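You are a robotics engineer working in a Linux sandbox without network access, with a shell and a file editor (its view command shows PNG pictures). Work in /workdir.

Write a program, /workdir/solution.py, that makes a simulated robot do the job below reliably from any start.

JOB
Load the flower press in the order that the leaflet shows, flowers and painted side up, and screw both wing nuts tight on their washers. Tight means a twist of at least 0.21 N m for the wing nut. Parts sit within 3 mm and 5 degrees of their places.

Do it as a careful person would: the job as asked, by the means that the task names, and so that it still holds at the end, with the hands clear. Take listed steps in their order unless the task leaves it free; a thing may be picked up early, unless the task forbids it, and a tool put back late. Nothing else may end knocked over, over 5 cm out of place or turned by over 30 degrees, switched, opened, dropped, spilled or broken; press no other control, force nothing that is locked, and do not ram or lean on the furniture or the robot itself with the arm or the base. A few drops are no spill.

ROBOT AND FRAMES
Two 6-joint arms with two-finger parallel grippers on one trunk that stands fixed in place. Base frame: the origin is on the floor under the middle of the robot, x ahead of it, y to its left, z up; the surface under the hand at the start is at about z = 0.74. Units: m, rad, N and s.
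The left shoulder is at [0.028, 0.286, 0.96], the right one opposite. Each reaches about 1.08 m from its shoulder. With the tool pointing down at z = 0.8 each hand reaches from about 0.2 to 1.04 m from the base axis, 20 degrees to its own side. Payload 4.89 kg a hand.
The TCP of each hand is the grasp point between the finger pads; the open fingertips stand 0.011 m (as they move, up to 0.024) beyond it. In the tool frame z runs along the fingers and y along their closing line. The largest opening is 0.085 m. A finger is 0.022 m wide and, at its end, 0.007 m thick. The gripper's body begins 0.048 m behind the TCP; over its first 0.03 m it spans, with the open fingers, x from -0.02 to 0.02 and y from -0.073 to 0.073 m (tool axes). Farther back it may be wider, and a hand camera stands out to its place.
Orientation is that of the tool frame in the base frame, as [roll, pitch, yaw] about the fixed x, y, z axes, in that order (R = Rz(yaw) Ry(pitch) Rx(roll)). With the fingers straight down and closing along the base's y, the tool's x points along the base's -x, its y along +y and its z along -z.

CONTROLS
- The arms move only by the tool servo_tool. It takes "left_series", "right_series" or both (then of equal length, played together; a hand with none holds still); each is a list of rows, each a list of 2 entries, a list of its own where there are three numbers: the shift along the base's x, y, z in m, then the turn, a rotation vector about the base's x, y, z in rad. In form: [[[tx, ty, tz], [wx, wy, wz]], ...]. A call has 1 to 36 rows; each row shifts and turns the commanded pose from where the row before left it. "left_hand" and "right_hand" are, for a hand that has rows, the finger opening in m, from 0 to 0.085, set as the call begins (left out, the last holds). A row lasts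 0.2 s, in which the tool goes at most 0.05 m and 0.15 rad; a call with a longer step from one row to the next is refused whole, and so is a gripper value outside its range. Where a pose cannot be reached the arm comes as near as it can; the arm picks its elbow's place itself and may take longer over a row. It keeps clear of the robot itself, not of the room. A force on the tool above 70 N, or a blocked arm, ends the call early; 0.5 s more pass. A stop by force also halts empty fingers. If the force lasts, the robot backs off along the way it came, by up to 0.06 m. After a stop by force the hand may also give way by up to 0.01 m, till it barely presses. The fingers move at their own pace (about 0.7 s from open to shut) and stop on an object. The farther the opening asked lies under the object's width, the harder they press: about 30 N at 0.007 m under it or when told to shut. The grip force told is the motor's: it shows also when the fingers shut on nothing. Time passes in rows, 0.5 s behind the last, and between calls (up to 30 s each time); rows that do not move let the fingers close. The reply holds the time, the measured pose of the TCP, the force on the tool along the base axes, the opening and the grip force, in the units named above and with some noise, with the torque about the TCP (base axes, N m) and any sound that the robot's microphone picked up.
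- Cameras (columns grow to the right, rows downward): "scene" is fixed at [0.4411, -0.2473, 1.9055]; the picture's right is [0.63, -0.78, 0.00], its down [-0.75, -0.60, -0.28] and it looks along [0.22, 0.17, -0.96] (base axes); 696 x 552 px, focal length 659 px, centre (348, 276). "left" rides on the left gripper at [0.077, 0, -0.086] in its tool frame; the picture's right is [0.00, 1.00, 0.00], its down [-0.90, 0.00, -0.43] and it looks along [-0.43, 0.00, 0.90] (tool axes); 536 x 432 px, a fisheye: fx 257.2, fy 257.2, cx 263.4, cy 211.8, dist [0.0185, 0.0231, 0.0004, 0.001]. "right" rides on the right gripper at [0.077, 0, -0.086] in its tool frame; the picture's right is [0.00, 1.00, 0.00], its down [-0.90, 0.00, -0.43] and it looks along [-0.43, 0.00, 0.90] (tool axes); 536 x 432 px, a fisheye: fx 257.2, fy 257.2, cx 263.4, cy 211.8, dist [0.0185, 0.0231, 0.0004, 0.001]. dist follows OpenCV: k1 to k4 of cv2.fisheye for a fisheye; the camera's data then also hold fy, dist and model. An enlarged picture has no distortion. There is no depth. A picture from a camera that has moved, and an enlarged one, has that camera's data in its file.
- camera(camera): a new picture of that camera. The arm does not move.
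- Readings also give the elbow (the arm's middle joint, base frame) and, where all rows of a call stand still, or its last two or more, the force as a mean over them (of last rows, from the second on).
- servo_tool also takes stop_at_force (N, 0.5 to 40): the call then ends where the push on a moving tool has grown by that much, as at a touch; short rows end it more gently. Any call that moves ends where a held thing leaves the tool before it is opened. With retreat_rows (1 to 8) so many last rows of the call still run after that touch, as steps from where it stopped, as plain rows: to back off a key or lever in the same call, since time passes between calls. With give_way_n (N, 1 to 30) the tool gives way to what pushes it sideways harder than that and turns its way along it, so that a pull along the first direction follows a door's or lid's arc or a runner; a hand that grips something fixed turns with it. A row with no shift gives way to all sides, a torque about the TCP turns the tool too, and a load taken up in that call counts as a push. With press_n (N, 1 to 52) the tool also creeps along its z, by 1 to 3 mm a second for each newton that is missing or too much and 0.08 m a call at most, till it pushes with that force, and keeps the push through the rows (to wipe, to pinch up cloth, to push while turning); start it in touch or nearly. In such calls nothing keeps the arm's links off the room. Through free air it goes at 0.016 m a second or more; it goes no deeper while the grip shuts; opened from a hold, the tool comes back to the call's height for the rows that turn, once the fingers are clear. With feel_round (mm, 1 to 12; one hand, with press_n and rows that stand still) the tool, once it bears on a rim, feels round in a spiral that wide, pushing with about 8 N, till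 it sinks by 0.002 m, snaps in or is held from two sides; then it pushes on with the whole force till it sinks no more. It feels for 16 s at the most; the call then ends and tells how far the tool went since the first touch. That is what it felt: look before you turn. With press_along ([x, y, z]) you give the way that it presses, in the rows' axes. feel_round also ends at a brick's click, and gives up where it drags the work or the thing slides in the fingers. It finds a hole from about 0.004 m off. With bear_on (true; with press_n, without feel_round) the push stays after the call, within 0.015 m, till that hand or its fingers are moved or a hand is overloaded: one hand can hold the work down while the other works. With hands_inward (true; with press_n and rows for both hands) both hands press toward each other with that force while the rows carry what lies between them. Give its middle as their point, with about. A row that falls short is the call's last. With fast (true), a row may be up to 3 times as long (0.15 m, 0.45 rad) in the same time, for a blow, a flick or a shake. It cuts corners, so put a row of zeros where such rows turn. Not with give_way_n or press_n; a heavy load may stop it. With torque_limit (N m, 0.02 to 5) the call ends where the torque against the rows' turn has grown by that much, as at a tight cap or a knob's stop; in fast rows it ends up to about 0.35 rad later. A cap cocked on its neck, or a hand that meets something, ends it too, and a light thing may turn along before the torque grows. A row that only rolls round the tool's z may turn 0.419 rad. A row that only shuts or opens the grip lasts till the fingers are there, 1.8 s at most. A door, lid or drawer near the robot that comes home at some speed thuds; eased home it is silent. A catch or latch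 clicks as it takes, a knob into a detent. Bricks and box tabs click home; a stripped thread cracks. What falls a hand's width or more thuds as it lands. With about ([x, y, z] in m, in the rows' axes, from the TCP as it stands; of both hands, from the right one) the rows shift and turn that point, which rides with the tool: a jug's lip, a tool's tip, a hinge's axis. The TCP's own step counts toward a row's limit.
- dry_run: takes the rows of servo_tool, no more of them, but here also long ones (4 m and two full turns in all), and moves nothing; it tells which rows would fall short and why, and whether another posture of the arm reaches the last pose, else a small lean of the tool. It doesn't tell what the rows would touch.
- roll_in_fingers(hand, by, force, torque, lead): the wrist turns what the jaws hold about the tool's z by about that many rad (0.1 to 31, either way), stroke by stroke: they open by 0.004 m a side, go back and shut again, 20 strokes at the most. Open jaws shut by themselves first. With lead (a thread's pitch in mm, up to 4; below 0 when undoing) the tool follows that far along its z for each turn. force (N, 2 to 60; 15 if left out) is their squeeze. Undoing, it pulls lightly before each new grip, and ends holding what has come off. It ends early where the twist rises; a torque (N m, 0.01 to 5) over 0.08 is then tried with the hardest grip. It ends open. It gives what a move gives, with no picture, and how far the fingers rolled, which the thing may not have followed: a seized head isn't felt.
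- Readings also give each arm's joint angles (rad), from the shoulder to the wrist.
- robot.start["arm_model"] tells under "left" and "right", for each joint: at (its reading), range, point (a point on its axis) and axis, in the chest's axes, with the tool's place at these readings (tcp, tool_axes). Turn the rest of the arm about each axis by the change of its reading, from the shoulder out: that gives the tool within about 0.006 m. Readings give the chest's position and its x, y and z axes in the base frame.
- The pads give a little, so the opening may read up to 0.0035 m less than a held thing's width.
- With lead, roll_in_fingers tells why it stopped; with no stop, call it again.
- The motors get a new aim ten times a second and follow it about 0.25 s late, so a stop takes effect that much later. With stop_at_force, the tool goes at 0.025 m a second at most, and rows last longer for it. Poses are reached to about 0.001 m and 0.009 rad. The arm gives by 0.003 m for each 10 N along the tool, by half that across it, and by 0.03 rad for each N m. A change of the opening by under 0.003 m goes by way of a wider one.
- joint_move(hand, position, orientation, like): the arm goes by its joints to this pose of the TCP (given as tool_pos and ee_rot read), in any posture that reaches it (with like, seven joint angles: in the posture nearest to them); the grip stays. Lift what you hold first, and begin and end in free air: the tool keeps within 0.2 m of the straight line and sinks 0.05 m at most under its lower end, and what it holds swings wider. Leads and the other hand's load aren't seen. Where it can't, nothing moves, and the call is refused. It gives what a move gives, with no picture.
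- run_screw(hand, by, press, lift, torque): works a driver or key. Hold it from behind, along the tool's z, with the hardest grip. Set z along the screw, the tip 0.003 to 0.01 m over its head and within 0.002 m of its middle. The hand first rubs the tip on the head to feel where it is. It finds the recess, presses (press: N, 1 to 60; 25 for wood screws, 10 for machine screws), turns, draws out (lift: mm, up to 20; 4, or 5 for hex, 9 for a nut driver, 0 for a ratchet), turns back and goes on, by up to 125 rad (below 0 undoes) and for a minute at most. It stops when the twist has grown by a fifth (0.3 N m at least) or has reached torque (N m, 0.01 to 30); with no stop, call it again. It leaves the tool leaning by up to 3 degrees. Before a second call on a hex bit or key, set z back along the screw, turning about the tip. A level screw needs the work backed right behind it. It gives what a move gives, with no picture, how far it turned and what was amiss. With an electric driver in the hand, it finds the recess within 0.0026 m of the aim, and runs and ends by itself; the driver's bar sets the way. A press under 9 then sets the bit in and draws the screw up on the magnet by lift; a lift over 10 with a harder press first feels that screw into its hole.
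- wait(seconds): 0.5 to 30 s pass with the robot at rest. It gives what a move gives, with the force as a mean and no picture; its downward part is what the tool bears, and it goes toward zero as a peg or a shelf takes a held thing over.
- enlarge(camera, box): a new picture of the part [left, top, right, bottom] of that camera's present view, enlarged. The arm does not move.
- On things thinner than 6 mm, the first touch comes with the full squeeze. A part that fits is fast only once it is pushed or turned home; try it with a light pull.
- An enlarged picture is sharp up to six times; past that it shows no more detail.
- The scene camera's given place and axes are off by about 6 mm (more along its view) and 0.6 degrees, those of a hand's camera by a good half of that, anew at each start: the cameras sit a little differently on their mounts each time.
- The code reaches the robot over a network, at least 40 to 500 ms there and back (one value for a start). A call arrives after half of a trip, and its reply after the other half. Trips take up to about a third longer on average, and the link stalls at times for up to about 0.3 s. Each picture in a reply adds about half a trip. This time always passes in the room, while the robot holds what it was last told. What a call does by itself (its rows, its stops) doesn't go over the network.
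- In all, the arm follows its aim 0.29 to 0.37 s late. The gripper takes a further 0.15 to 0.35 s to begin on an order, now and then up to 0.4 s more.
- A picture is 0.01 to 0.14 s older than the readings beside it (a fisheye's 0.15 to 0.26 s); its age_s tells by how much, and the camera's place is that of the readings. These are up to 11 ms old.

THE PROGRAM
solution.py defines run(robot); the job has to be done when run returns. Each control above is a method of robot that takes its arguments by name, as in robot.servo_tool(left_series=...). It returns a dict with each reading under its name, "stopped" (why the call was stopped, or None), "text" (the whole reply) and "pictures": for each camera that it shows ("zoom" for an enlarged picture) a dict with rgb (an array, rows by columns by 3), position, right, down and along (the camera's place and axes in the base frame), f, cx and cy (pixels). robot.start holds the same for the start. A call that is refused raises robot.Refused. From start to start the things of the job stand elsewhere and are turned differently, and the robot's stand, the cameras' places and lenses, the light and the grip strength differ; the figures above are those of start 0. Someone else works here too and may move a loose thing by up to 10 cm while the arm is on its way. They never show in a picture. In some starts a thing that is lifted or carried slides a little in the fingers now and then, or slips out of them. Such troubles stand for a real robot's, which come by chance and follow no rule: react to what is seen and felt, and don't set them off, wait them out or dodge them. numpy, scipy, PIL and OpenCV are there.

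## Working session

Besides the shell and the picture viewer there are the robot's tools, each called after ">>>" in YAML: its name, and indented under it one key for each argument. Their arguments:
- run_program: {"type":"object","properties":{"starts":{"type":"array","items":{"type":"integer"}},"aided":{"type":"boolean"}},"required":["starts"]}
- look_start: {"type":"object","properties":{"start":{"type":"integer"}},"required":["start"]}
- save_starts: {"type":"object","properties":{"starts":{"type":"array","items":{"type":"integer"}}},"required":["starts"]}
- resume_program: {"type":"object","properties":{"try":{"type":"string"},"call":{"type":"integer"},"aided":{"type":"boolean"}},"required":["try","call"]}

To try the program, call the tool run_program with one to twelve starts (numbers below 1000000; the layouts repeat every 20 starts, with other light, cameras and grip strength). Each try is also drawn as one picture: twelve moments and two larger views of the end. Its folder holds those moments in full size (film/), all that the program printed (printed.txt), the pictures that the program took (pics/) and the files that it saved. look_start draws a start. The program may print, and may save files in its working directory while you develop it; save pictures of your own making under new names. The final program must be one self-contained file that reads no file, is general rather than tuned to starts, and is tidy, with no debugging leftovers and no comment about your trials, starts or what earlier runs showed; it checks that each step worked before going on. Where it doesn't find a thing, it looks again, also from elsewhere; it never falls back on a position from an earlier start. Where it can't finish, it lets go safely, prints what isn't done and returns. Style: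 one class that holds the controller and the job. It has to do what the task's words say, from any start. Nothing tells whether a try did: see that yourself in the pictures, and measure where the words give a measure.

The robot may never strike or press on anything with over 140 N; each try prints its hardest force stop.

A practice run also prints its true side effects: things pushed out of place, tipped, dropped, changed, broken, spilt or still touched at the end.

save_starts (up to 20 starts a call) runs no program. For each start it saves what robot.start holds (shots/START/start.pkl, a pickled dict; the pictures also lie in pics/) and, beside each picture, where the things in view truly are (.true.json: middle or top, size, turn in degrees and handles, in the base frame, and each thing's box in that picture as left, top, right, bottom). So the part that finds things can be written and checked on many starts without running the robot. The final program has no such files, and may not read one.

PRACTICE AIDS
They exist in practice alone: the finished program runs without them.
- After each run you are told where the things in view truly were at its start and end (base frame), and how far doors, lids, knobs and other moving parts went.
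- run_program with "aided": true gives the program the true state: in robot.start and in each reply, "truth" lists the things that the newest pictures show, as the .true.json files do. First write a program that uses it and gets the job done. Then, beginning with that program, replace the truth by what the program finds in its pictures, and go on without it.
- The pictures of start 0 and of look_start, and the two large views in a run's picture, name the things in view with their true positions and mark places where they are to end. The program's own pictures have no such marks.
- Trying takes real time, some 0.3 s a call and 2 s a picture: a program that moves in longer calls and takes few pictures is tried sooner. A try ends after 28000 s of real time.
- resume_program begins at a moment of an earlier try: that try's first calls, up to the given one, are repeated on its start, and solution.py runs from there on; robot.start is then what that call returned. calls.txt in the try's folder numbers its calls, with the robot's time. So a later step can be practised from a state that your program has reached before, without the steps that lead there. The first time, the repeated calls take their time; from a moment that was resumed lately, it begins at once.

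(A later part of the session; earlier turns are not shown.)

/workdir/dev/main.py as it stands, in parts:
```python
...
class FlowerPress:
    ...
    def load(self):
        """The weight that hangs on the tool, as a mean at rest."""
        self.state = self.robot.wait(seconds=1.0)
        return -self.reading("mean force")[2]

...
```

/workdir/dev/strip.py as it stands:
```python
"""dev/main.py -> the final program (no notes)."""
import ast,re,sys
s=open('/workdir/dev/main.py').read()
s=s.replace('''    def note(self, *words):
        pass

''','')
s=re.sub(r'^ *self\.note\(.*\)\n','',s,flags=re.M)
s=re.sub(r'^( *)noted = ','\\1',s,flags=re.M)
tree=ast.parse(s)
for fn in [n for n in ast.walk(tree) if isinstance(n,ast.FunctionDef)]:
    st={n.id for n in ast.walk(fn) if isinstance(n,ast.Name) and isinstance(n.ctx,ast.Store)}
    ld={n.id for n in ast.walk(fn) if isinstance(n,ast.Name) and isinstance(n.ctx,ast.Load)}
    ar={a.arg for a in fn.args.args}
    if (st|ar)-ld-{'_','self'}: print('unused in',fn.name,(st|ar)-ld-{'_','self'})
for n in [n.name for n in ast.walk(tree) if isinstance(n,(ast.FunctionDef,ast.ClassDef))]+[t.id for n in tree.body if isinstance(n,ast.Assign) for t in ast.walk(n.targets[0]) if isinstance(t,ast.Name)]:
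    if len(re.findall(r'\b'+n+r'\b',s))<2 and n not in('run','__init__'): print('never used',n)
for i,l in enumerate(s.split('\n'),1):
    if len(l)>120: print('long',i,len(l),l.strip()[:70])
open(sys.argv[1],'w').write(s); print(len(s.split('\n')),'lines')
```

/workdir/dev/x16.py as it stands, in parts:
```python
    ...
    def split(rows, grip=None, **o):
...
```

>>> run_program:
  starts: [460,470,475,476]
  aided: true

```text
start 460: the program ran to its end; ended at 257 s after 132 calls; force stops 0; side effects: none; picture: runs/049_start460/film.png
truly, at the start (base frame, m): flower press base middle [0.777, -0.057, 0.77], turned 37.0 degrees; corrugated spacer middle [0.726, 0.104, 0.764], turned -3.0 degrees; flower blotter middle [0.73, 0.182, 0.763], turned -3.0 degrees; pink blotter middle [0.719, -0.217, 0.763], turned -2.0 degrees; corrugated spacer middle [0.716, -0.295, 0.764], turned -2.0 degrees; flower blotter middle [0.71, -0.45, 0.763], turned -2.0 degrees; pink blotter middle [0.739, 0.338, 0.763], turned -3.0 degrees; corrugated spacer middle [0.735, 0.26, 0.764], turned -3.0 degrees; press top board middle [0.713, -0.373, 0.767], turned -2.0 degrees; washer middle [0.609, 0.128, 0.762], turned -93.0 degrees; washer middle [0.6, -0.229, 0.762], turned -92.0 degrees; wing nut middle [0.741, 0.455, 0.749], turned -106.0 degrees; wing nut middle [0.768, -0.567, 0.749], turned -155.0 degrees; spacer tray middle [0.692, -0.333, 0.753], turned -92.0 degrees; blotter tray middle [0.711, 0.222, 0.753], turned -93.0 degrees
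truly, at the end (base frame, m): flower press base middle [0.777, -0.057, 0.77], turned 37.0 degrees; corrugated spacer middle [0.726, 0.104, 0.764], turned -3.0 degrees; flower blotter middle [0.73, 0.182, 0.763], turned -3.0 degrees; pink blotter middle [0.719, -0.217, 0.763], turned -2.0 degrees; corrugated spacer middle [0.716, -0.295, 0.764], turned -2.0 degrees; flower blotter middle [0.71, -0.45, 0.763], turned -2.0 degrees; pink blotter middle [0.739, 0.338, 0.763], turned -3.0 degrees; corrugated spacer middle [0.735, 0.26, 0.764], turned -3.0 degrees; press top board middle [0.713, -0.373, 0.767], turned -2.0 degrees; washer middle [0.609, 0.128, 0.762], turned -93.0 degrees; washer middle [0.6, -0.229, 0.762], turned -92.0 degrees; wing nut middle [0.741, 0.455, 0.749], turned -106.0 degrees; wing nut middle [0.76, -0.07, 0.766], turned -66.0 degrees; spacer tray middle [0.692, -0.333, 0.753], turned -92.0 degrees; flower press leaflet middle [1.0, -0.016, 0.873], turned -88.0 degrees; blotter tray middle [0.711, 0.222, 0.753], turned -93.0 degrees

start 470: the program ran to its end; ended at 277 s after 128 calls; force stops 0; side effects: none; picture: runs/049_start470/film.png
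truly, at the start (base frame, m): flower press base middle [0.573, -0.051, 0.77], turned -87.0 degrees; corrugated spacer middle [0.608, 0.132, 0.764], turned 8.0 degrees; flower blotter middle [0.597, 0.209, 0.763], turned 8.0 degrees; pink blotter middle [0.562, -0.213, 0.763], turned 1.0 degrees; corrugated spacer middle [0.563, -0.291, 0.764], turned 1.0 degrees; flower blotter middle [0.565, -0.447, 0.763], turned 1.0 degrees; pink blotter middle [0.574, 0.363, 0.763], turned 8.0 degrees; corrugated spacer middle [0.585, 0.286, 0.764], turned 8.0 degrees; press top board middle [0.564, -0.369, 0.767], turned 1.0 degrees; washer middle [0.489, 0.132, 0.762], turned -82.0 degrees; washer middle [0.444, -0.232, 0.762], turned -89.0 degrees; wing nut middle [0.469, -0.011, 0.749], turned -130.0 degrees; wing nut middle [0.609, -0.554, 0.749], turned 81.0 degrees; blotter tray middle [0.569, 0.245, 0.753], turned -82.0 degrees; spacer tray middle [0.541, -0.33, 0.753], turned -89.0 degrees; flower press leaflet middle [0.87, -0.01, 0.873], turned -101.0 degrees
truly, at the end (base frame, m): flower press base middle [0.573, -0.051, 0.77], turned -87.0 degrees; corrugated spacer middle [0.608, 0.132, 0.764], turned 8.0 degrees; flower blotter middle [0.597, 0.209, 0.763], turned 8.0 degrees; pink blotter middle [0.562, -0.213, 0.763], turned 1.0 degrees; corrugated spacer middle [0.563, -0.291, 0.764], turned 1.0 degrees; flower blotter middle [0.565, -0.447, 0.763], turned 1.0 degrees; pink blotter middle [0.574, 0.363, 0.763], turned 8.0 degrees; corrugated spacer middle [0.585, 0.286, 0.764], turned 8.0 degrees; press top board middle [0.564, -0.369, 0.767], turned 1.0 degrees; washer middle [0.489, 0.132, 0.762], turned -82.0 degrees; washer middle [0.444, -0.232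, 0.762], turned -89.0 degrees; wing nut middle [0.469, -0.011, 0.749], turned -130.0 degrees; wing nut middle [0.575, -0.031, 0.766], turned 90.0 degrees; flower press leaflet middle [0.87, -0.01, 0.873], turned -101.0 degrees; blotter tray middle [0.569, 0.245, 0.753], turned -82.0 degrees; spacer tray middle [0.541, -0.33, 0.753], turned -89.0 degrees

start 475: the program ran to its end; ended at 272 s after 129 calls; force stops 0; side effects: none; picture: runs/049_start475/film.png
truly, at the start (base frame, m): flower press base middle [0.755, -0.012, 0.77], turned -177.0 degrees; corrugated spacer middle [0.734, 0.151, 0.764], turned 3.0 degrees; flower blotter middle [0.73, 0.229, 0.763], turned 3.0 degrees; pink blotter middle [0.713, -0.191, 0.763], turned -1.0 degrees; corrugated spacer middle [0.712, -0.269, 0.764], turned -1.0 degrees; flower blotter middle [0.709, -0.425, 0.763], turned -1.0 degrees; pink blotter middle [0.722, 0.384, 0.763], turned 3.0 degrees; corrugated spacer middle [0.726, 0.307, 0.764], turned 3.0 degrees; press top board middle [0.711, -0.347, 0.767], turned -1.0 degrees; washer middle [0.615, 0.162, 0.762], turned -87.0 degrees; washer middle [0.595, -0.206, 0.762], turned -91.0 degrees; wing nut middle [0.542, -0.034, 0.749], turned 112.0 degrees; wing nut middle [0.774, -0.555, 0.749], turned 87.0 degrees; spacer tray middle [0.689, -0.308, 0.753], turned -91.0 degrees; blotter tray middle [0.706, 0.266, 0.753], turned -87.0 degrees
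truly, at the end (base frame, m): flower press base middle [0.748, -0.015, 0.77], turned -173.0 degrees; corrugated spacer middle [0.734, 0.151, 0.764], turned 3.0 degrees; flower blotter middle [0.73, 0.229, 0.763], turned 3.0 degrees; pink blotter middle [0.713, -0.191, 0.763], turned -1.0 degrees; corrugated spacer middle [0.712, -0.269, 0.764], turned -1.0 degrees; flower blotter middle [0.709, -0.425, 0.763], turned -1.0 degrees; pink blotter middle [0.722, 0.384, 0.763], turned 3.0 degrees; corrugated spacer middle [0.726, 0.307, 0.764], turned 3.0 degrees; press top board middle [0.711, -0.347, 0.767], turned -1.0 degrees; washer middle [0.615, 0.162, 0.762], turned -87.0 degrees; washer middle [0.595, -0.206, 0.762], turned -91.0 degrees; wing nut middle [0.542, -0.034, 0.749], turned 112.0 degrees; wing nut middle [0.726, -0.015, 0.766], turned 129.0 degrees; spacer tray middle [0.689, -0.308, 0.753], turned -91.0 degrees; flower press leaflet middle [1.019, 0.032, 0.873], turned -107.0 degrees; blotter tray middle [0.706, 0.266, 0.753], turned -87.0 degrees

start 476: the program ran to its end; ended at 248 s after 133 calls; force stops 0; side effects: none; picture: runs/049_start476/film.png
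truly, at the start (base frame, m): flower press base middle [0.688, -0.11, 0.77], turned -78.0 degrees; corrugated spacer middle [0.749, 0.108, 0.764], turned 8.0 degrees; flower blotter middle [0.739, 0.186, 0.763], turned 8.0 degrees; pink blotter middle [0.749, -0.274, 0.763], turned 1.0 degrees; corrugated spacer middle [0.751, -0.352, 0.764], turned 1.0 degrees; flower blotter middle [0.753, -0.508, 0.763], turned 1.0 degrees; pink blotter middle [0.719, 0.34, 0.763], turned 8.0 degrees; corrugated spacer middle [0.729, 0.263, 0.764], turned 8.0 degrees; press top board middle [0.752, -0.43, 0.767], turned 1.0 degrees; washer middle [0.63, 0.11, 0.762], turned -82.0 degrees; washer middle [0.631, -0.293, 0.762], turned -89.0 degrees; wing nut middle [0.52, 0.08, 0.749], turned 140.0 degrees; wing nut middle [0.756, -0.619, 0.749], turned -36.0 degrees; spacer tray middle [0.729, -0.391, 0.753], turned -89.0 degrees; blotter tray middle [0.712, 0.221, 0.753], turned -82.0 degrees
truly, at the end (base frame, m): flower press base middle [0.691, -0.103, 0.77], turned -81.0 degrees; corrugated spacer middle [0.749, 0.108, 0.764], turned 8.0 degrees; flower blotter middle [0.739, 0.186, 0.763], turned 8.0 degrees; pink blotter middle [0.749, -0.274, 0.763], turned 1.0 degrees; corrugated spacer middle [0.751, -0.352, 0.764], turned 1.0 degrees; flower blotter middle [0.753, -0.508, 0.763], turned 1.0 degrees; pink blotter middle [0.719, 0.34, 0.763], turned 8.0 degrees; corrugated spacer middle [0.729, 0.263, 0.764], turned 8.0 degrees; press top board middle [0.752, -0.43, 0.767], turned 1.0 degrees; washer middle [0.63, 0.11, 0.762], turned -82.0 degrees; washer middle [0.631, -0.293, 0.762], turned -89.0 degrees; wing nut middle [0.52, 0.08, 0.749], turned 140.0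 degrees; wing nut middle [0.684, -0.082, 0.766], turned -32.0 degrees; spacer tray middle [0.729, -0.391, 0.753], turned -89.0 degrees; flower press leaflet middle [0.992, -0.112, 0.873], turned -87.0 degrees; blotter tray middle [0.712, 0.221, 0.753], turned -82.0 degrees
```

```bash
cd /workdir; for s in 460 470 475 476; do echo "== $s"; grep -E "RESULT|blocked|small wing|Error" runs/049_start$s/log.txt | sed 's/^\[[^]]*\] //' | cut -c1-210; done
```

```text
== 460
small wing nut [ 0.7688 -0.567   0.7482] 0.421 support 0.95
small wing nut [ 0.7423 -0.6582  0.7483] 1.424 support 0.95
RESULT put [ 0.742 -0.658  0.748] 0.207
small wing nut [ 0.7778 -0.6529  0.7479] 1.414 support 0.98
RESULT put [ 0.778 -0.653  0.748] 0.202
small wing nut [ 0.7792 -0.6455  0.7482] 1.393 support 0.95
RESULT put [ 0.779 -0.645  0.748] 0.194
small wing nut [ 0.7884 -0.6592  0.7481] 1.371 support 0.96
RESULT put [ 0.788 -0.659  0.748] 0.208
small wing nut [ 0.7674 -0.6515  0.7484] 1.263 support 0.92
RESULT put [ 0.767 -0.651  0.748] 0.2
small wing nut [ 0.7603 -0.0701  0.765 ] -1.157 support 0.96
RESULT board [-0.    -0.     1.     0.765]
== 470
small wing nut [ 0.6094 -0.5535  0.7484] 1.41 support 0.92
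small wing nut [ 0.5641 -0.6481  0.7483] 1.391 support 0.96
RESULT put [ 0.564 -0.648  0.748] 0.201
small wing nut [ 0.5695 -0.6572  0.7479] 1.378 support 0.96
RESULT put [ 0.569 -0.657  0.748] 0.21
small wing nut [ 0.6111 -0.6525  0.7483] 1.357 support 0.96
RESULT put [ 0.611 -0.652  0.748] 0.205
small wing nut [ 0.6162 -0.6526  0.7482] 1.331 support 0.96
RESULT put [ 0.616 -0.653  0.748] 0.206
small wing nut [ 0.6263 -0.6428  0.748 ] 1.307 support 0.96
RESULT put [ 0.626 -0.643  0.748] 0.196
small wing nut [ 0.5757 -0.0307  0.7655] -1.568 support 0.9
RESULT board [ 0.    -0.     1.     0.765]
== 475
small wing nut [ 0.774  -0.5548  0.7481] 1.513 support 0.92
small wing nut [ 0.803  -0.6227  0.7479] 1.505 support 0.96
RESULT put [ 0.803 -0.623  0.748] 0.198
small wing nut [ 0.7894 -0.6277  0.7478] 1.502 support 0.95
RESULT put [ 0.789 -0.628  0.748] 0.203
small wing nut [ 0.7596 -0.6375  0.7475] 1.498 support 0.96
RESULT put [ 0.76  -0.637  0.747] 0.212
small wing nut [ 0.8008 -0.6239  0.7479] 1.493 support 0.96
RESULT put [ 0.801 -0.624  0.748] 0.199
small wing nut [ 0.8045 -0.6223  0.748 ] 1.491 support 0.95
RESULT put [ 0.805 -0.622  0.748] 0.197
small wing nut [ 0.7263 -0.015   0.765 ] -0.9 support 0.95
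RESULT board [-0.    -0.     1.     0.765]
== 476
small wing nut [ 0.7558 -0.6189  0.7484] -0.632 support 0.95
small wing nut [ 0.7453 -0.7121  0.7485] -1.268 support 0.92
RESULT put [ 0.745 -0.712  0.748] 0.204
small wing nut [ 0.7816 -0.7138  0.7487] -1.261 support 0.88
RESULT put [ 0.782 -0.714  0.749] 0.206
small wing nut [ 0.7747 -0.717   0.7484] -1.251 support 0.95
RESULT put [ 0.775 -0.717  0.748] 0.209
small wing nut [ 0.7615 -0.7162  0.7487] -1.256 support 0.82
RESULT put [ 0.762 -0.716  0.749] 0.208
small wing nut [ 0.7238 -0.7161  0.7483] -1.252 support 0.94
RESULT put [ 0.724 -0.716  0.748] 0.208
small wing nut [ 0.6833 -0.0818  0.7655] -0.562 support 0.94
RESULT board [-0.     0.     1.     0.765]
```

```bash
cd /workdir/dev; cp main.py main_v17.py; python3 strip.py ../solution.py; cd ..; python3 -m py_compile solution.py; python3 -m pyflakes solution.py 2>/dev/null; cp solution.py dev/final_a.py; md5sum solution.py; grep -n -i "note\|debug\|trial\|truth\|open(" solution.py; ls runs | sed 's/.*_start//' | sort -n | uniq | awk '$1>=276 && $1<300' | tr '\n' ' '
```

```text
unused in bolt_outline {'eye'}
unused in nut_outline {'eye'}
unused in washer_lies {'laid'}
unused in nut_stands {'laid'}
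1443 lines
1a63023ffdd684675e46c5479adc44b5  solution.py
957:        """Take note of the thing that the fingers have shut on, and make sure that they have it."""
```

>>> run_program:
  starts: [276,277,278,279,280,281,282,283,284,285,286,287]

```text
start 276: the program ran to its end; ended at 833 s after 484 calls; force stops 0; side effects: none; picture: runs/050_start276/film.png
truly, at the start (base frame, m): flower press base middle [0.688, -0.11, 0.77], turned -78.0 degrees; corrugated spacer middle [0.749, 0.108, 0.764], turned 8.0 degrees; flower blotter middle [0.739, 0.185, 0.763], turned 8.0 degrees; pink blotter middle [0.749, -0.274, 0.763], turned 1.0 degrees; corrugated spacer middle [0.75, -0.352, 0.764], turned 1.0 degrees; flower blotter middle [0.753, -0.508, 0.763], turned 1.0 degrees; pink blotter middle [0.719, 0.34, 0.763], turned 8.0 degrees; corrugated spacer middle [0.729, 0.263, 0.764], turned 8.0 degrees; press top board middle [0.752, -0.43, 0.767], turned 1.0 degrees; washer middle [0.63, 0.109, 0.762], turned -82.0 degrees; washer middle [0.631, -0.293, 0.762], turned -89.0 degrees; wing nut middle [0.52, 0.08, 0.749], turned 140.0 degrees; wing nut middle [0.756, -0.62, 0.749], turned -36.0 degrees; blotter tray middle [0.712, 0.221, 0.753], turned -82.0 degrees; spacer tray middle [0.729, -0.391, 0.753], turned -89.0 degrees
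truly, at the end (base frame, m): flower press base middle [0.688, -0.11, 0.77], turned -78.0 degrees; corrugated spacer middle [0.688, -0.11, 0.767], turned -79.0 degrees; flower blotter middle [0.688, -0.109, 0.762], turned -78.0 degrees; pink blotter middle [0.688, -0.11, 0.772], turned -79.0 degrees; corrugated spacer middle [0.687, -0.11, 0.775], turned -79.0 degrees; flower blotter middle [0.688, -0.11, 0.77], turned -79.0 degrees; pink blotter middle [0.687, -0.11, 0.764], turned -78.0 degrees; corrugated spacer middle [0.688, -0.11, 0.759], turned -79.0 degrees; press top board middle [0.687, -0.109, 0.781], turned -79.0 degrees; washer middle [0.674, -0.042, 0.786], turned -77.0 degrees; washer middle [0.702, -0.178, 0.786], turned -91.0 degrees; wing nut middle [0.674, -0.041, 0.796], turned 108.0 degrees; wing nut middle [0.702, -0.179, 0.796], turned -64.0 degrees; spacer tray middle [0.729, -0.391, 0.753], turned -89.0 degrees; blotter tray middle [0.712, 0.221, 0.753], turned -82.0 degrees
The press is loaded and both wing nuts are tight.

start 277: the program ran to its end; ended at 803 s after 430 calls; force stops 0; side effects: none; picture: runs/050_start277/film.png
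truly, at the start (base frame, m): flower press base middle [0.676, 0.022, 0.77], turned 150.0 degrees; corrugated spacer middle [0.683, 0.202, 0.764], turned -5.0 degrees; flower blotter middle [0.689, 0.28, 0.763], turned -5.0 degrees; pink blotter middle [0.7, -0.16, 0.763], turned -5.0 degrees; corrugated spacer middle [0.693, -0.238, 0.764], turned -5.0 degrees; flower blotter middle [0.681, -0.394, 0.763], turned -5.0 degrees; pink blotter middle [0.703, 0.435, 0.763], turned -5.0 degrees; corrugated spacer middle [0.696, 0.358, 0.764], turned -5.0 degrees; press top board middle [0.687, -0.316, 0.767], turned -5.0 degrees; washer middle [0.566, 0.229, 0.762], turned -95.0 degrees; washer middle [0.581, -0.168, 0.762], turned -95.0 degrees; wing nut middle [0.485, 0.388, 0.749], turned 23.0 degrees; wing nut middle [0.494, -0.268, 0.749], turned 17.0 degrees; spacer tray middle [0.668, -0.275, 0.753], turned -95.0 degrees; blotter tray middle [0.671, 0.321, 0.753], turned -95.0 degrees
truly, at the end (base frame, m): flower press base middle [0.677, 0.02, 0.77], turned 150.0 degrees; corrugated spacer middle [0.677, 0.021, 0.767], turned -30.0 degrees; flower blotter middle [0.677, 0.02, 0.762], turned -30.0 degrees; pink blotter middle [0.677, 0.02, 0.772], turned -30.0 degrees; corrugated spacer middle [0.677, 0.02, 0.775], turned -30.0 degrees; flower blotter middle [0.678, 0.02, 0.77], turned -31.0 degrees; pink blotter middle [0.677, 0.02, 0.764], turned -30.0 degrees; corrugated spacer middle [0.678, 0.021, 0.759], turned -30.0 degrees; press top board middle [0.677, 0.02, 0.781], turned -30.0 degrees; washer middle [0.617, 0.056, 0.786], turned -100.0 degrees; washer middle [0.737, -0.015, 0.786], turned -100.0 degrees; wing nut middle [0.617, 0.056, 0.796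], turned -19.0 degrees; wing nut middle [0.737, -0.015, 0.796], turned -18.0 degrees; blotter tray middle [0.671, 0.321, 0.753], turned -95.0 degrees; spacer tray middle [0.668, -0.275, 0.753], turned -95.0 degrees
The press is loaded and both wing nuts are tight.

start 278: the program ran to its end; ended at 774 s after 462 calls; force stops 0; side effects: none; picture: runs/050_start278/film.png
truly, at the start (base frame, m): flower press base middle [0.57, 0.017, 0.77], turned -94.0 degrees; corrugated spacer middle [0.57, 0.203, 0.764], turned 4.0 degrees; flower blotter middle [0.565, 0.281, 0.763], turned 4.0 degrees; pink blotter middle [0.566, -0.164, 0.763], turned 1.0 degrees; corrugated spacer middle [0.567, -0.242, 0.764], turned 1.0 degrees; flower blotter middle [0.569, -0.398, 0.763], turned 1.0 degrees; pink blotter middle [0.554, 0.436, 0.763], turned 4.0 degrees; corrugated spacer middle [0.56, 0.359, 0.764], turned 4.0 degrees; press top board middle [0.568, -0.32, 0.767], turned 1.0 degrees; washer middle [0.451, 0.212, 0.762], turned -86.0 degrees; washer middle [0.448, -0.182, 0.762], turned -89.0 degrees; wing nut middle [0.386, -0.005, 0.749], turned -130.0 degrees; wing nut middle [0.46, -0.055, 0.749], turned -170.0 degrees; spacer tray middle [0.545, -0.281, 0.753], turned -89.0 degrees; blotter tray middle [0.54, 0.318, 0.753], turned -86.0 degrees; flower press leaflet middle [0.865, -0.081, 0.873], turned -87.0 degrees
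truly, at the end (base frame, m): flower press base middle [0.565, 0.018, 0.77], turned -94.0 degrees; corrugated spacer middle [0.565, 0.018, 0.767], turned 86.0 degrees; flower blotter middle [0.566, 0.018, 0.762], turned 86.0 degrees; pink blotter middle [0.565, 0.018, 0.772], turned 86.0 degrees; corrugated spacer middle [0.565, 0.018, 0.775], turned 86.0 degrees; flower blotter middle [0.564, 0.018, 0.77], turned 86.0 degrees; pink blotter middle [0.565, 0.018, 0.764], turned 86.0 degrees; corrugated spacer middle [0.565, 0.018, 0.759], turned 86.0 degrees; press top board middle [0.565, 0.019, 0.781], turned 86.0 degrees; washer middle [0.57, 0.087, 0.786], turned -86.0 degrees; washer middle [0.559, -0.052, 0.786], turned -89.0 degrees; wing nut middle [0.559, -0.052, 0.796], turned -168.0 degrees; wing nut middle [0.57, 0.087, 0.796], turned 161.0 degrees; blotter tray middle [0.54, 0.318, 0.753], turned -86.0 degrees; spacer tray middle [0.545, -0.281, 0.753], turned -89.0 degrees
The press is loaded and both wing nuts are tight.

start 279: the program ran to its end; ended at 860 s after 440 calls; force stops 0; side effects: none; picture: runs/050_start279/film.png
truly, at the start (base frame, m): flower press base middle [0.68, 0.012, 0.77], turned 148.0 degrees; corrugated spacer middle [0.744, 0.171, 0.764], turned -3.0 degrees; flower blotter middle [0.747, 0.249, 0.763], turned -3.0 degrees; pink blotter middle [0.717, -0.145, 0.763], turned -1.0 degrees; corrugated spacer middle [0.715, -0.223, 0.764], turned -1.0 degrees; flower blotter middle [0.712, -0.379, 0.763], turned -1.0 degrees; pink blotter middle [0.754, 0.405, 0.763], turned -3.0 degrees; corrugated spacer middle [0.751, 0.327, 0.764], turned -3.0 degrees; press top board middle [0.713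, -0.301, 0.767], turned -1.0 degrees; washer middle [0.627, 0.193, 0.762], turned -93.0 degrees; washer middle [0.599, -0.16, 0.762], turned -91.0 degrees; wing nut middle [0.542, 0.347, 0.749], turned -105.0 degrees; wing nut middle [0.534, -0.12, 0.749], turned 161.0 degrees; blotter tray middle [0.727, 0.289, 0.753], turned -93.0 degrees; spacer tray middle [0.692, -0.262, 0.753], turned -91.0 degrees
truly, at the end (base frame, m): flower press base middle [0.682, 0.012, 0.77], turned 149.0 degrees; corrugated spacer middle [0.683, 0.012, 0.767], turned -31.0 degrees; flower blotter middle [0.682, 0.012, 0.762], turned -32.0 degrees; pink blotter middle [0.683, 0.012, 0.772], turned -31.0 degrees; corrugated spacer middle [0.683, 0.012, 0.775], turned -31.0 degrees; flower blotter middle [0.683, 0.012, 0.77], turned -31.0 degrees; pink blotter middle [0.682, 0.013, 0.764], turned -32.0 degrees; corrugated spacer middle [0.682, 0.012, 0.759], turned -32.0 degrees; press top board middle [0.682, 0.011, 0.781], turned -31.0 degrees; washer middle [0.622, 0.049, 0.786], turned -96.0 degrees; washer middle [0.742, -0.024, 0.786], turned -91.0 degrees; wing nut middle [0.623, 0.049, 0.796], turned -142.0 degrees; wing nut middle [0.742, -0.024, 0.796], turned 133.0 degrees; spacer tray middle [0.692, -0.262, 0.753], turned -91.0 degrees; blotter tray middle [0.727, 0.289, 0.753], turned -93.0 degrees
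The press is loaded and both wing nuts are tight.

start 280: the program ran to its end; ended at 856 s after 487 calls; force stops 0; side effects: none; picture: runs/050_start280/film.png
truly, at the start (base frame, m): flower press base middle [0.777, -0.057, 0.77], turned 37.0 degrees; corrugated spacer middle [0.726, 0.104, 0.764], turned -3.0 degrees; flower blotter middle [0.73, 0.182, 0.763], turned -3.0 degrees; pink blotter middle [0.719, -0.217, 0.763], turned -2.0 degrees; corrugated spacer middle [0.716, -0.295, 0.764], turned -2.0 degrees; flower blotter middle [0.709, -0.451, 0.763], turned -2.0 degrees; pink blotter middle [0.739, 0.338, 0.763], turned -3.0 degrees; corrugated spacer middle [0.735, 0.26, 0.764], turned -3.0 degrees; press top board middle [0.713, -0.373, 0.767], turned -2.0 degrees; washer middle [0.609, 0.128, 0.762], turned -93.0 degrees; washer middle [0.6, -0.229, 0.762], turned -92.0 degrees; wing nut middle [0.741, 0.455, 0.749], turned -106.0 degrees; wing nut middle [0.768, -0.568, 0.749], turned -155.0 degrees; blotter tray middle [0.711, 0.222, 0.753], turned -93.0 degrees; spacer tray middle [0.692, -0.333, 0.753], turned -92.0 degrees
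truly, at the end (base frame, m): flower press base middle [0.775, -0.056, 0.77], turned 35.0 degrees; corrugated spacer middle [0.775, -0.057, 0.767], turned 36.0 degrees; flower blotter middle [0.775, -0.057, 0.762], turned 36.0 degrees; pink blotter middle [0.775, -0.057, 0.772], turned 35.0 degrees; corrugated spacer middle [0.775, -0.057, 0.775], turned 36.0 degrees; flower blotter middle [0.775, -0.056, 0.77], turned 35.0 degrees; pink blotter middle [0.775, -0.056, 0.764], turned 36.0 degrees; corrugated spacer middle [0.774, -0.056, 0.759], turned 35.0 degrees; press top board middle [0.775, -0.057, 0.781], turned 35.0 degrees; washer middle [0.718, -0.097, 0.786], turned -99.0 degrees; washer middle [0.832, -0.016, 0.786], turned -95.0 degrees; wing nut middle [0.718, -0.097, 0.796], turned -148.0 degrees; wing nut middle [0.833, -0.016, 0.796], turned -75.0 degrees; spacer tray middle [0.692, -0.333, 0.753], turned -92.0 degrees; blotter tray middle [0.711, 0.222, 0.753], turned -93.0 degrees
The press is loaded and both wing nuts are tight.

start 281: the program ran to its end; ended at 890 s after 430 calls; force stops 0; side effects: none; picture: runs/050_start281/film.png
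truly, at the start (base frame, m): flower press base middle [0.622, -0.094, 0.77], turned 161.0 degrees; corrugated spacer middle [0.655, 0.136, 0.764], turned 20.0 degrees; flower blotter middle [0.628, 0.209, 0.763], turned 20.0 degrees; pink blotter middle [0.661, -0.268, 0.763], turned -15.0 degrees; corrugated spacer middle [0.641, -0.344, 0.764], turned -15.0 degrees; flower blotter middle [0.601, -0.494, 0.763], turned -15.0 degrees; pink blotter middle [0.575, 0.356, 0.763], turned 20.0 degrees; corrugated spacer middle [0.602, 0.283, 0.764], turned 20.0 degrees; press top board middle [0.621, -0.419, 0.766], turned -15.0 degrees; washer middle [0.539, 0.112, 0.762], turned -70.0 degrees; washer middle [0.543, -0.254, 0.762], turned -105.0 degrees; wing nut middle [0.484, 0.238, 0.757], turned 89.0 degrees; wing nut middle [0.481, -0.444, 0.757], turned 147.0 degrees; spacer tray middle [0.61, -0.376, 0.753], turned -105.0 degrees; blotter tray middle [0.594, 0.239, 0.753], turned -70.0 degrees; flower press leaflet middle [0.909, -0.164, 0.873], turned -84.0 degrees
truly, at the end (base frame, m): flower press base middle [0.624, -0.093, 0.77], turned 161.0 degrees; corrugated spacer middle [0.624, -0.093, 0.767], turned -19.0 degrees; flower blotter middle [0.624, -0.093, 0.762], turned -19.0 degrees; pink blotter middle [0.625, -0.093, 0.772], turned -19.0 degrees; corrugated spacer middle [0.624, -0.093, 0.775], turned -19.0 degrees; flower blotter middle [0.624, -0.092, 0.77], turned -19.0 degrees; pink blotter middle [0.624, -0.092, 0.764], turned -19.0 degrees; corrugated spacer middle [0.623, -0.093, 0.759], turned -19.0 degrees; press top board middle [0.624, -0.093, 0.781], turned -19.0 degrees; washer middle [0.558, -0.07, 0.786], turned -67.0 degrees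; washer middle [0.69, -0.116, 0.786], turned -115.0 degrees; wing nut middle [0.558, -0.07, 0.796], turned 55.0 degrees; wing nut middle [0.69, -0.116, 0.796], turned 126.0 degrees; spacer tray middle [0.61, -0.376, 0.753], turned -105.0 degrees; blotter tray middle [0.594, 0.239, 0.753], turned -70.0 degrees
The press is loaded and both wing nuts are tight.

start 282: the program ran to its end; ended at 796 s after 414 calls; force stops 0; side effects: none; picture: runs/050_start282/film.png
truly, at the start (base frame, m): flower press base middle [0.606, -0.099, 0.77], turned -168.0 degrees; corrugated spacer middle [0.654, 0.082, 0.764], turned -8.0 degrees; flower blotter middle [0.665, 0.159, 0.763], turned -8.0 degrees; pink blotter middle [0.674, -0.305, 0.763], turned -1.0 degrees; corrugated spacer middle [0.674, -0.383, 0.764], turned -1.0 degrees; flower blotter middle [0.672, -0.539, 0.763], turned -1.0 degrees; pink blotter middle [0.687, 0.314, 0.763], turned -8.0 degrees; corrugated spacer middle [0.676, 0.236, 0.764], turned -8.0 degrees; press top board middle [0.673, -0.461, 0.767], turned -1.0 degrees; washer middle [0.54, 0.115, 0.762], turned -98.0 degrees; washer middle [0.556, -0.32, 0.762], turned -91.0 degrees; wing nut middle [0.456, -0.016, 0.749], turned -22.0 degrees; wing nut middle [0.739, -0.221, 0.749], turned -142.0 degrees; blotter tray middle [0.649, 0.201, 0.753], turned -98.0 degrees; spacer tray middle [0.651, -0.421, 0.753], turned -91.0 degrees; flower press leaflet middle [0.931, -0.153, 0.873], turned -97.0 degrees
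truly, at the end (base frame, m): flower press base middle [0.608, -0.1, 0.77], turned -168.0 degrees; corrugated spacer middle [0.607, -0.1, 0.767], turned 12.0 degrees; flower blotter middle [0.607, -0.1, 0.762], turned 12.0 degrees; pink blotter middle [0.607, -0.1, 0.772], turned 12.0 degrees; corrugated spacer middle [0.607, -0.1, 0.775], turned 12.0 degrees; flower blotter middle [0.607, -0.1, 0.77], turned 12.0 degrees; pink blotter middle [0.607, -0.1, 0.764], turned 12.0 degrees; corrugated spacer middle [0.607, -0.1, 0.759], turned 12.0 degrees; press top board middle [0.607, -0.1, 0.781], turned 12.0 degrees; washer middle [0.539, -0.114, 0.786], turned -107.0 degrees; washer middle [0.676, -0.086, 0.786], turned -93.0 degrees; wing nut middle [0.676, -0.085, 0.796], turned -56.0 degrees; wing nut middle [0.539, -0.114, 0.796], turned 175.0 degrees; spacer tray middle [0.651, -0.421, 0.753], turned -91.0 degrees; blotter tray middle [0.649, 0.201, 0.753], turned -98.0 degrees
The press is loaded and both wing nuts are tight.

start 283: the program ran to its end; ended at 955 s after 470 calls; force stops 0; side effects: none; picture: runs/050_start283/film.png
truly, at the start (base frame, m): flower press base middle [0.71, -0.023, 0.77], turned 156.0 degrees; corrugated spacer middle [0.672, 0.15, 0.764], turned 7.0 degrees; flower blotter middle [0.662, 0.228, 0.763], turned 7.0 degrees; pink blotter middle [0.71, -0.253, 0.763], turned -19.0 degrees; corrugated spacer middle [0.685, -0.326, 0.764], turned -19.0 degrees; flower blotter middle [0.635, -0.474, 0.763], turned -19.0 degrees; pink blotter middle [0.643, 0.382, 0.763], turned 7.0 degrees; corrugated spacer middle [0.653, 0.305, 0.764], turned 7.0 degrees; press top board middle [0.66, -0.4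, 0.767], turned -19.0 degrees; washer middle [0.553, 0.153, 0.762], turned -83.0 degrees; washer middle [0.593, -0.231, 0.762], turned -109.0 degrees; wing nut middle [0.543, -0.093, 0.749], turned -100.0 degrees; wing nut middle [0.515, 0.05, 0.749], turned -170.0 degrees; spacer tray middle [0.652, -0.356, 0.753], turned -109.0 degrees; blotter tray middle [0.636, 0.264, 0.753], turned -83.0 degrees; flower press leaflet middle [0.959, -0.136, 0.873], turned -89.0 degrees
truly, at the end (base frame, m): flower press base middle [0.704, -0.029, 0.77], turned 150.0 degrees; corrugated spacer middle [0.704, -0.028, 0.767], turned -30.0 degrees; flower blotter middle [0.703, -0.028, 0.762], turned -29.0 degrees; pink blotter middle [0.704, -0.028, 0.772], turned -30.0 degrees; corrugated spacer middle [0.703, -0.029, 0.775], turned -30.0 degrees; flower blotter middle [0.703, -0.028, 0.77], turned -30.0 degrees; pink blotter middle [0.704, -0.028, 0.764], turned -30.0 degrees; corrugated spacer middle [0.703, -0.029, 0.759], turned -29.0 degrees; press top board middle [0.703, -0.029, 0.781], turned -30.0 degrees; washer middle [0.643, 0.006, 0.786], turned -83.0 degrees; washer middle [0.764, -0.063, 0.786], turned -115.0 degrees; wing nut middle [0.643, 0.006, 0.796], turned -152.0 degrees; wing nut middle [0.765, -0.063, 0.796], turned 154.0 degrees; spacer tray middle [0.652, -0.356, 0.753], turned -109.0 degrees; blotter tray middle [0.636, 0.264, 0.753], turned -83.0 degrees
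The press is loaded and both wing nuts are tight.

start 284: the program ran to its end; ended at 873 s after 461 calls; force stops 0; side effects: none; picture: runs/050_start284/film.png
truly, at the start (base frame, m): flower press base middle [0.658, 0.087, 0.77], turned 165.0 degrees; corrugated spacer middle [0.664, 0.235, 0.764], turned -7.0 degrees; flower blotter middle [0.674, 0.312, 0.763], turned -7.0 degrees; pink blotter middle [0.632, -0.092, 0.763], turned 17.0 degrees; corrugated spacer middle [0.655, -0.166, 0.764], turned 17.0 degrees; flower blotter middle [0.702, -0.315, 0.763], turned 17.0 degrees; pink blotter middle [0.693, 0.467, 0.763], turned -7.0 degrees; corrugated spacer middle [0.683, 0.39, 0.764], turned -7.0 degrees; press top board middle [0.679, -0.241, 0.767], turned 17.0 degrees; washer middle [0.549, 0.266, 0.762], turned -97.0 degrees; washer middle [0.524, -0.143, 0.762], turned -73.0 degrees; wing nut middle [0.542, 0.304, 0.757], turned 143.0 degrees; wing nut middle [0.566, -0.269, 0.757], turned -37.0 degrees; blotter tray middle [0.657, 0.354, 0.753], turned -97.0 degrees; spacer tray middle [0.646, -0.21, 0.753], turned -73.0 degrees
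truly, at the end (base frame, m): flower press base middle [0.661, 0.088, 0.77], turned 164.0 degrees; corrugated spacer middle [0.66, 0.088, 0.759], turned -16.0 degrees; flower blotter middle [0.661, 0.089, 0.762], turned -16.0 degrees; pink blotter middle [0.661, 0.088, 0.772], turned -16.0 degrees; corrugated spacer middle [0.661, 0.088, 0.775], turned -16.0 degrees; flower blotter middle [0.661, 0.088, 0.77], turned -16.0 degrees; pink blotter middle [0.661, 0.089, 0.764], turned -16.0 degrees; corrugated spacer middle [0.661, 0.088, 0.767], turned -16.0 degrees; press top board middle [0.66, 0.088, 0.781], turned -16.0 degrees; washer middle [0.728, 0.069, 0.786], turned -101.0 degrees; washer middle [0.594, 0.107, 0.786], turned -68.0 degrees; wing nut middle [0.728, 0.069, 0.796], turned 92.0 degrees; wing nut middle [0.594, 0.108, 0.796], turned -92.0 degrees; blotter tray middle [0.657, 0.354, 0.753], turned -97.0 degrees; spacer tray middle [0.646, -0.21, 0.753], turned -73.0 degrees
The press is loaded and both wing nuts are tight.

start 285: the program ran to its end; ended at 924 s after 462 calls; force stops 0; side effects: none; picture: runs/050_start285/film.png
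truly, at the start (base frame, m): flower press base middle [0.575, -0.084, 0.77], turned -174.0 degrees; corrugated spacer middle [0.627, 0.167, 0.764], turned -3.0 degrees; flower blotter middle [0.632, 0.245, 0.763], turned -3.0 degrees; pink blotter middle [0.655, -0.244, 0.763], turned -10.0 degrees; corrugated spacer middle [0.641, -0.321, 0.764], turned -10.0 degrees; flower blotter middle [0.614, -0.475, 0.763], turned -10.0 degrees; pink blotter middle [0.641, 0.401, 0.763], turned -3.0 degrees; corrugated spacer middle [0.636, 0.323, 0.764], turned -3.0 degrees; press top board middle [0.627, -0.398, 0.767], turned -10.0 degrees; washer middle [0.51, 0.191, 0.762], turned -93.0 degrees; washer middle [0.536, -0.24, 0.762], turned -100.0 degrees; wing nut middle [0.424, 0.202, 0.749], turned 117.0 degrees; wing nut middle [0.424, -0.277, 0.749], turned 111.0 degrees; blotter tray middle [0.612, 0.285, 0.753], turned -93.0 degrees; spacer tray middle [0.613, -0.356, 0.753], turned -100.0 degrees; flower press leaflet middle [0.909, 0.028, 0.873], turned -95.0 degrees
truly, at the end (base frame, m): flower press base middle [0.573, -0.085, 0.77], turned -174.0 degrees; corrugated spacer middle [0.573, -0.086, 0.767], turned 6.0 degrees; flower blotter middle [0.572, -0.085, 0.762], turned 6.0 degrees; pink blotter middle [0.573, -0.086, 0.772], turned 6.0 degrees; corrugated spacer middle [0.573, -0.085, 0.775], turned 7.0 degrees; flower blotter middle [0.573, -0.086, 0.77], turned 6.0 degrees; pink blotter middle [0.574, -0.085, 0.764], turned 6.0 degrees; corrugated spacer middle [0.573, -0.085, 0.759], turned 6.0 degrees; press top board middle [0.573, -0.085, 0.781], turned 7.0 degrees; washer middle [0.504, -0.093, 0.786], turned -96.0 degrees; washer middle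 [0.643, -0.077, 0.786], turned -110.0 degrees; wing nut middle [0.503, -0.093, 0.796], turned 82.0 degrees; wing nut middle [0.642, -0.077, 0.796], turned 87.0 degrees; spacer tray middle [0.613, -0.356, 0.753], turned -100.0 degrees; blotter tray middle [0.612, 0.285, 0.753], turned -93.0 degrees
The press is loaded and both wing nuts are tight.

start 286: the program ran to its end; ended at 937 s after 465 calls; force stops 0; side effects: none; picture: runs/050_start286/film.png
truly, at the start (base frame, m): flower press base middle [0.761, -0.079, 0.77], turned 165.0 degrees; corrugated spacer middle [0.741, 0.128, 0.764], turned 9.0 degrees; flower blotter middle [0.729, 0.205, 0.763], turned 9.0 degrees; pink blotter middle [0.749, -0.263, 0.763], turned -6.0 degrees; corrugated spacer middle [0.741, -0.34, 0.764], turned -6.0 degrees; flower blotter middle [0.726, -0.496, 0.763], turned -6.0 degrees; pink blotter middle [0.704, 0.359, 0.763], turned 9.0 degrees; corrugated spacer middle [0.716, 0.282, 0.764], turned 9.0 degrees; press top board middle [0.734, -0.418, 0.767], turned -6.0 degrees; washer middle [0.622, 0.126, 0.762], turned -81.0 degrees; washer middle [0.63, -0.268, 0.762], turned -96.0 degrees; wing nut middle [0.563, -0.009, 0.749], turned 157.0 degrees; wing nut middle [0.564, -0.141, 0.749], turned -29.0 degrees; blotter tray middle [0.701, 0.24, 0.753], turned -81.0 degrees; spacer tray middle [0.716, -0.377, 0.753], turned -96.0 degrees
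truly, at the end (base frame, m): flower press base middle [0.76, -0.078, 0.77], turned 165.0 degrees; corrugated spacer middle [0.76, -0.077, 0.767], turned -15.0 degrees; flower blotter middle [0.76, -0.078, 0.762], turned -15.0 degrees; pink blotter middle [0.76, -0.077, 0.772], turned -15.0 degrees; corrugated spacer middle [0.759, -0.078, 0.775], turned -15.0 degrees; flower blotter middle [0.76, -0.077, 0.77], turned -15.0 degrees; pink blotter middle [0.76, -0.077, 0.764], turned -15.0 degrees; corrugated spacer middle [0.76, -0.078, 0.759], turned -15.0 degrees; press top board middle [0.76, -0.078, 0.781], turned -15.0 degrees; washer middle [0.692, -0.06, 0.786], turned -67.0 degrees; washer middle [0.827, -0.096, 0.786], turned -101.0 degrees; wing nut middle [0.692, -0.06, 0.796], turned 120.0 degrees; wing nut middle [0.828, -0.096, 0.796], turned -57.0 degrees; spacer tray middle [0.716, -0.376, 0.753], turned -96.0 degrees; blotter tray middle [0.701, 0.24, 0.753], turned -81.0 degrees
The press is loaded and both wing nuts are tight.

start 287: the program ran to its end; ended at 842 s after 441 calls; force stops 0; side effects: none; picture: runs/050_start287/film.png
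truly, at the start (base frame, m): flower press base middle [0.651, 0.041, 0.77], turned 36.0 degrees; corrugated spacer middle [0.642, 0.217, 0.764], turned -1.0 degrees; flower blotter middle [0.644, 0.295, 0.763], turned -1.0 degrees; pink blotter middle [0.661, -0.221, 0.763], turned 2.0 degrees; corrugated spacer middle [0.663, -0.299, 0.764], turned 2.0 degrees; flower blotter middle [0.667, -0.455, 0.763], turned 2.0 degrees; pink blotter middle [0.647, 0.451, 0.763], turned -1.0 degrees; corrugated spacer middle [0.646, 0.373, 0.764], turned -1.0 degrees; press top board middle [0.665, -0.377, 0.767], turned 2.0 degrees; washer middle [0.525, 0.236, 0.762], turned -91.0 degrees; washer middle [0.543, -0.241, 0.762], turned -88.0 degrees; wing nut middle [0.442, 0.333, 0.749], turned 151.0 degrees; wing nut middle [0.456, -0.027, 0.749], turned 137.0 degrees; blotter tray middle [0.623, 0.334, 0.753], turned -91.0 degrees; spacer tray middle [0.642, -0.338, 0.753], turned -88.0 degrees; flower press leaflet middle [0.897, 0.075, 0.873], turned -91.0 degrees
truly, at the end (base frame, m): flower press base middle [0.653, 0.041, 0.77], turned 38.0 degrees; corrugated spacer middle [0.653, 0.041, 0.767], turned 38.0 degrees; flower blotter middle [0.653, 0.041, 0.762], turned 38.0 degrees; pink blotter middle [0.652, 0.04, 0.772], turned 38.0 degrees; corrugated spacer middle [0.653, 0.041, 0.775], turned 38.0 degrees; flower blotter middle [0.653, 0.04, 0.77], turned 38.0 degrees; pink blotter middle [0.653, 0.041, 0.764], turned 38.0 degrees; corrugated spacer middle [0.653, 0.041, 0.759], turned 38.0 degrees; press top board middle [0.652, 0.041, 0.781], turned 38.0 degrees; washer middle [0.708, 0.083, 0.786], turned -91.0 degrees; washer middle [0.598, -0.002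, 0.786], turned -85.0 degrees; wing nut middle [0.598, -0.002, 0.796], turned 129.0 degrees; wing nut middle [0.708, 0.084, 0.796], turned 111.0 degrees; blotter tray middle [0.623, 0.334, 0.753], turned -91.0 degrees; spacer tray middle [0.642, -0.338, 0.753], turned -88.0 degrees
The press is loaded and both wing nuts are tight.
```

```bash
cd /workdir; ls runs/050_start276 runs/050_start276/film; ls runs/050_start276/pics | tail -5; head -5 runs/050_start276/calls.txt; for s in $(seq 276 287); do echo -n "$s: waits $(grep -c wait runs/050_start$s/calls.txt) pics $(ls runs/050_start$s/pics/*.png | wc -l); "; done; cat dev/mont.py; python3 -c "
import json,glob
f=sorted(glob.glob('runs/050_start276/pics/*.json'))[-1]; print(f, open(f).read()[:600])"
```

```text
runs/050_start276:
calls.txt
film
film.png
pics
printed.txt
solution.py

runs/050_start276/film:
00_0s.png
01_39s.png
02_67s.png
03_107s.png
04_154s.png
05_192s.png
06_270s.png
07_336s.png
08_465s.png
09_644s.png
10_717s.png
11_833s.png
520_right.png
521_zoom.json
521_zoom.png
533_right.json
533_right.png
1 2.6 s servo_tool
2 5.9 s servo_tool
3 6.2 s camera
4 8.2 s servo_tool
5 8.4 s camera
276: waits 6 pics 120; 277: waits 4 pics 122; 278: waits 6 pics 126; 279: waits 4 pics 113; 280: waits 6 pics 121; 281: waits 4 pics 115; 282: waits 4 pics 112; 283: waits 4 pics 120; 284: waits 4 pics 127; 285: waits 4 pics 132; 286: waits 4 pics 123; 287: waits 4 pics 119; import sys,numpy as np
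from PIL import Image
out=sys.argv[1]; cols=int(sys.argv[2]); sz=int(sys.argv[3]); fs=sys.argv[4:]
ims=[Image.open(f).convert('RGB') for f in fs]
ims=[i.resize((sz,int(i.height*sz/i.width)),Image.LANCZOS) if sz else i for i in ims]
W=max(i.width for i in ims);H=max(i.height for i in ims)
o=Image.new('RGB',(W*cols,H*((len(ims)+cols-1)//cols)))
for k,i in enumerate(ims): o.paste(i,((k%cols)*W,(k//cols)*H))
o.save(out)
runs/050_start276/pics/533_right.json {"position": [0.6747, -0.0502, 0.9349], "right": [-0.2155, 0.9765, -0.0011], "down": [0.8802, 0.1948, 0.4328], "along": [0.4228, 0.0923, -0.9015], "f": 257.2, "cx": 263.4, "cy": 211.8, "fy": 257.2, "dist": [0.0185, 0.0231, 0.0004, 0.001], "model": "fisheye", "age_s": 0.192}
```

View /workdir/runs/050_start283/film.png

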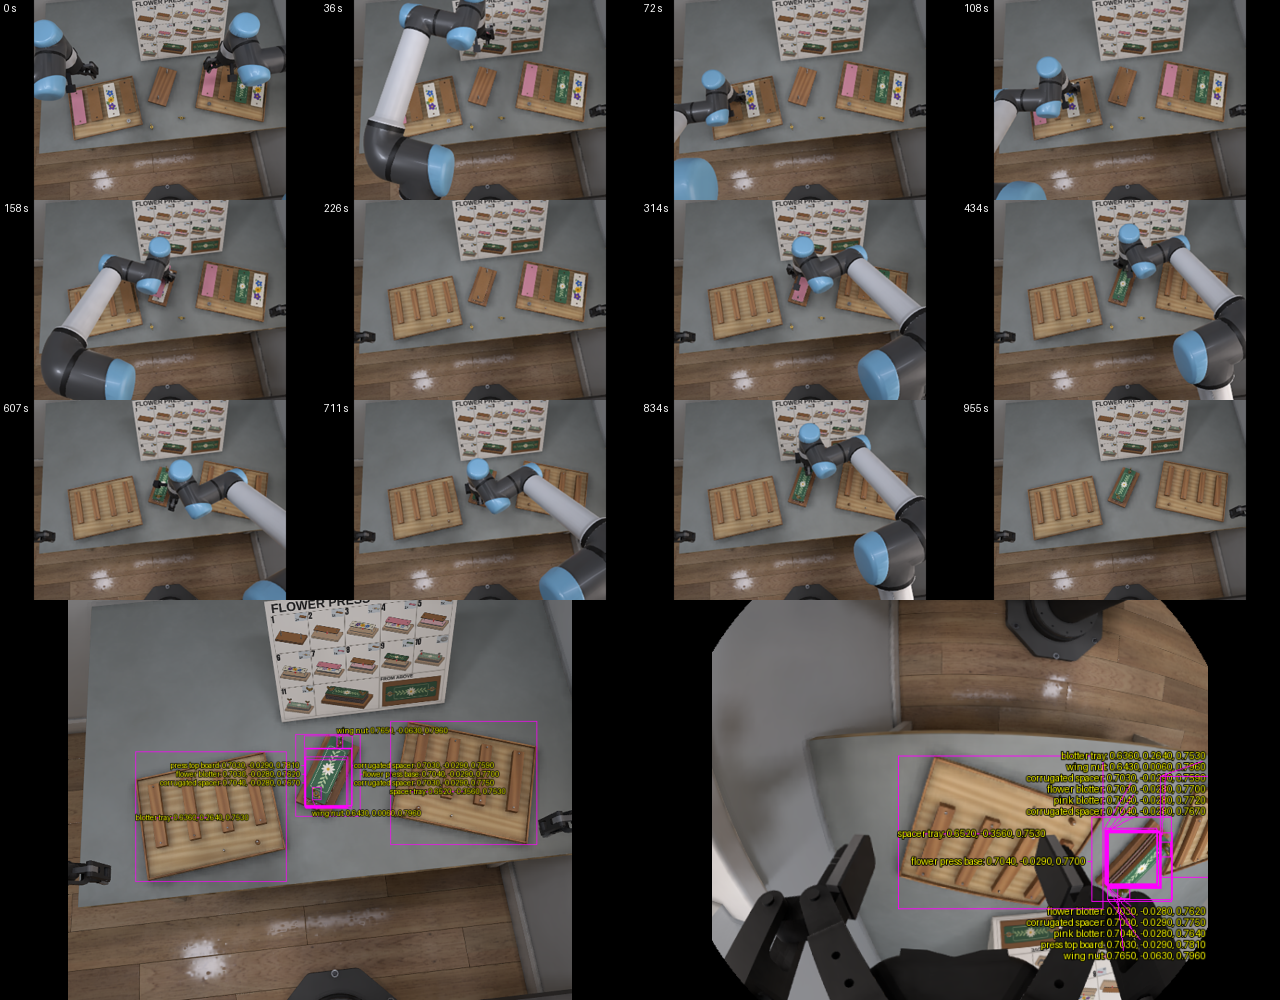

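```bash
cd /workdir; python3 dev/mont.py pics/m.png 4 400 $(for s in $(seq 276 287); do ls runs/050_start$s/pics/*_{left,right}.png 2>/dev/null | sort | tail -1; done); cat > dev/recov.py <<'E'
import sys,glob,json,re,numpy as np
for d in sorted(glob.glob(f'/workdir/runs/{sys.argv[1]}_start*')):
    fs=sorted(glob.glob(d+'/pics/*.json'))
    P=[(f.split('/')[-1][:-5],json.load(open(f))['position']) for f in fs if 'zoom' not in f and 'scene' not in f and '/000_' not in f]
    trail=[(n,np.round(p[:2],2).tolist()) for n,p in P if 1.058<p[2]<1.074]
    high=sum(p[2]>1.074 for n,p in P)
    waits=[l.split()[0] for l in open(d+'/calls.txt') if 'wait' in l]
    print(d[-3:],'search looks',high,'looks along a lost way',trail,'waits',waits)
E
python3 dev/recov.py 050
```

```text
276 search looks 17 looks along a lost way [] waits ['228', '260', '286', '292', '311', '343']
277 search looks 15 looks along a lost way [('315_right', [0.49, -0.27])] waits ['212', '242', '292', '320']
278 search looks 20 looks along a lost way [] waits ['215', '246', '251', '261', '295', '347']
279 search looks 15 looks along a lost way [] waits ['226', '259', '290', '319']
280 search looks 17 looks along a lost way [] waits ['238', '272', '295', '301', '320', '352']
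281 search looks 17 looks along a lost way [] waits ['213', '245', '275', '309']
282 search looks 16 looks along a lost way [] waits ['207', '238', '267', '294']
283 search looks 16 looks along a lost way [] waits ['247', '278', '309', '340']
284 search looks 17 looks along a lost way [('364_right', [0.57, -0.27])] waits ['226', '258', '289', '339']
285 search looks 25 looks along a lost way [] waits ['210', '242', '289', '339']
286 search looks 16 looks along a lost way [('209_right', [0.75, -0.21]), ('246_right', [0.75, -0.28])] waits ['246', '276', '304', '339']
287 search looks 19 looks along a lost way [] waits ['216', '249', '278', '324']
```

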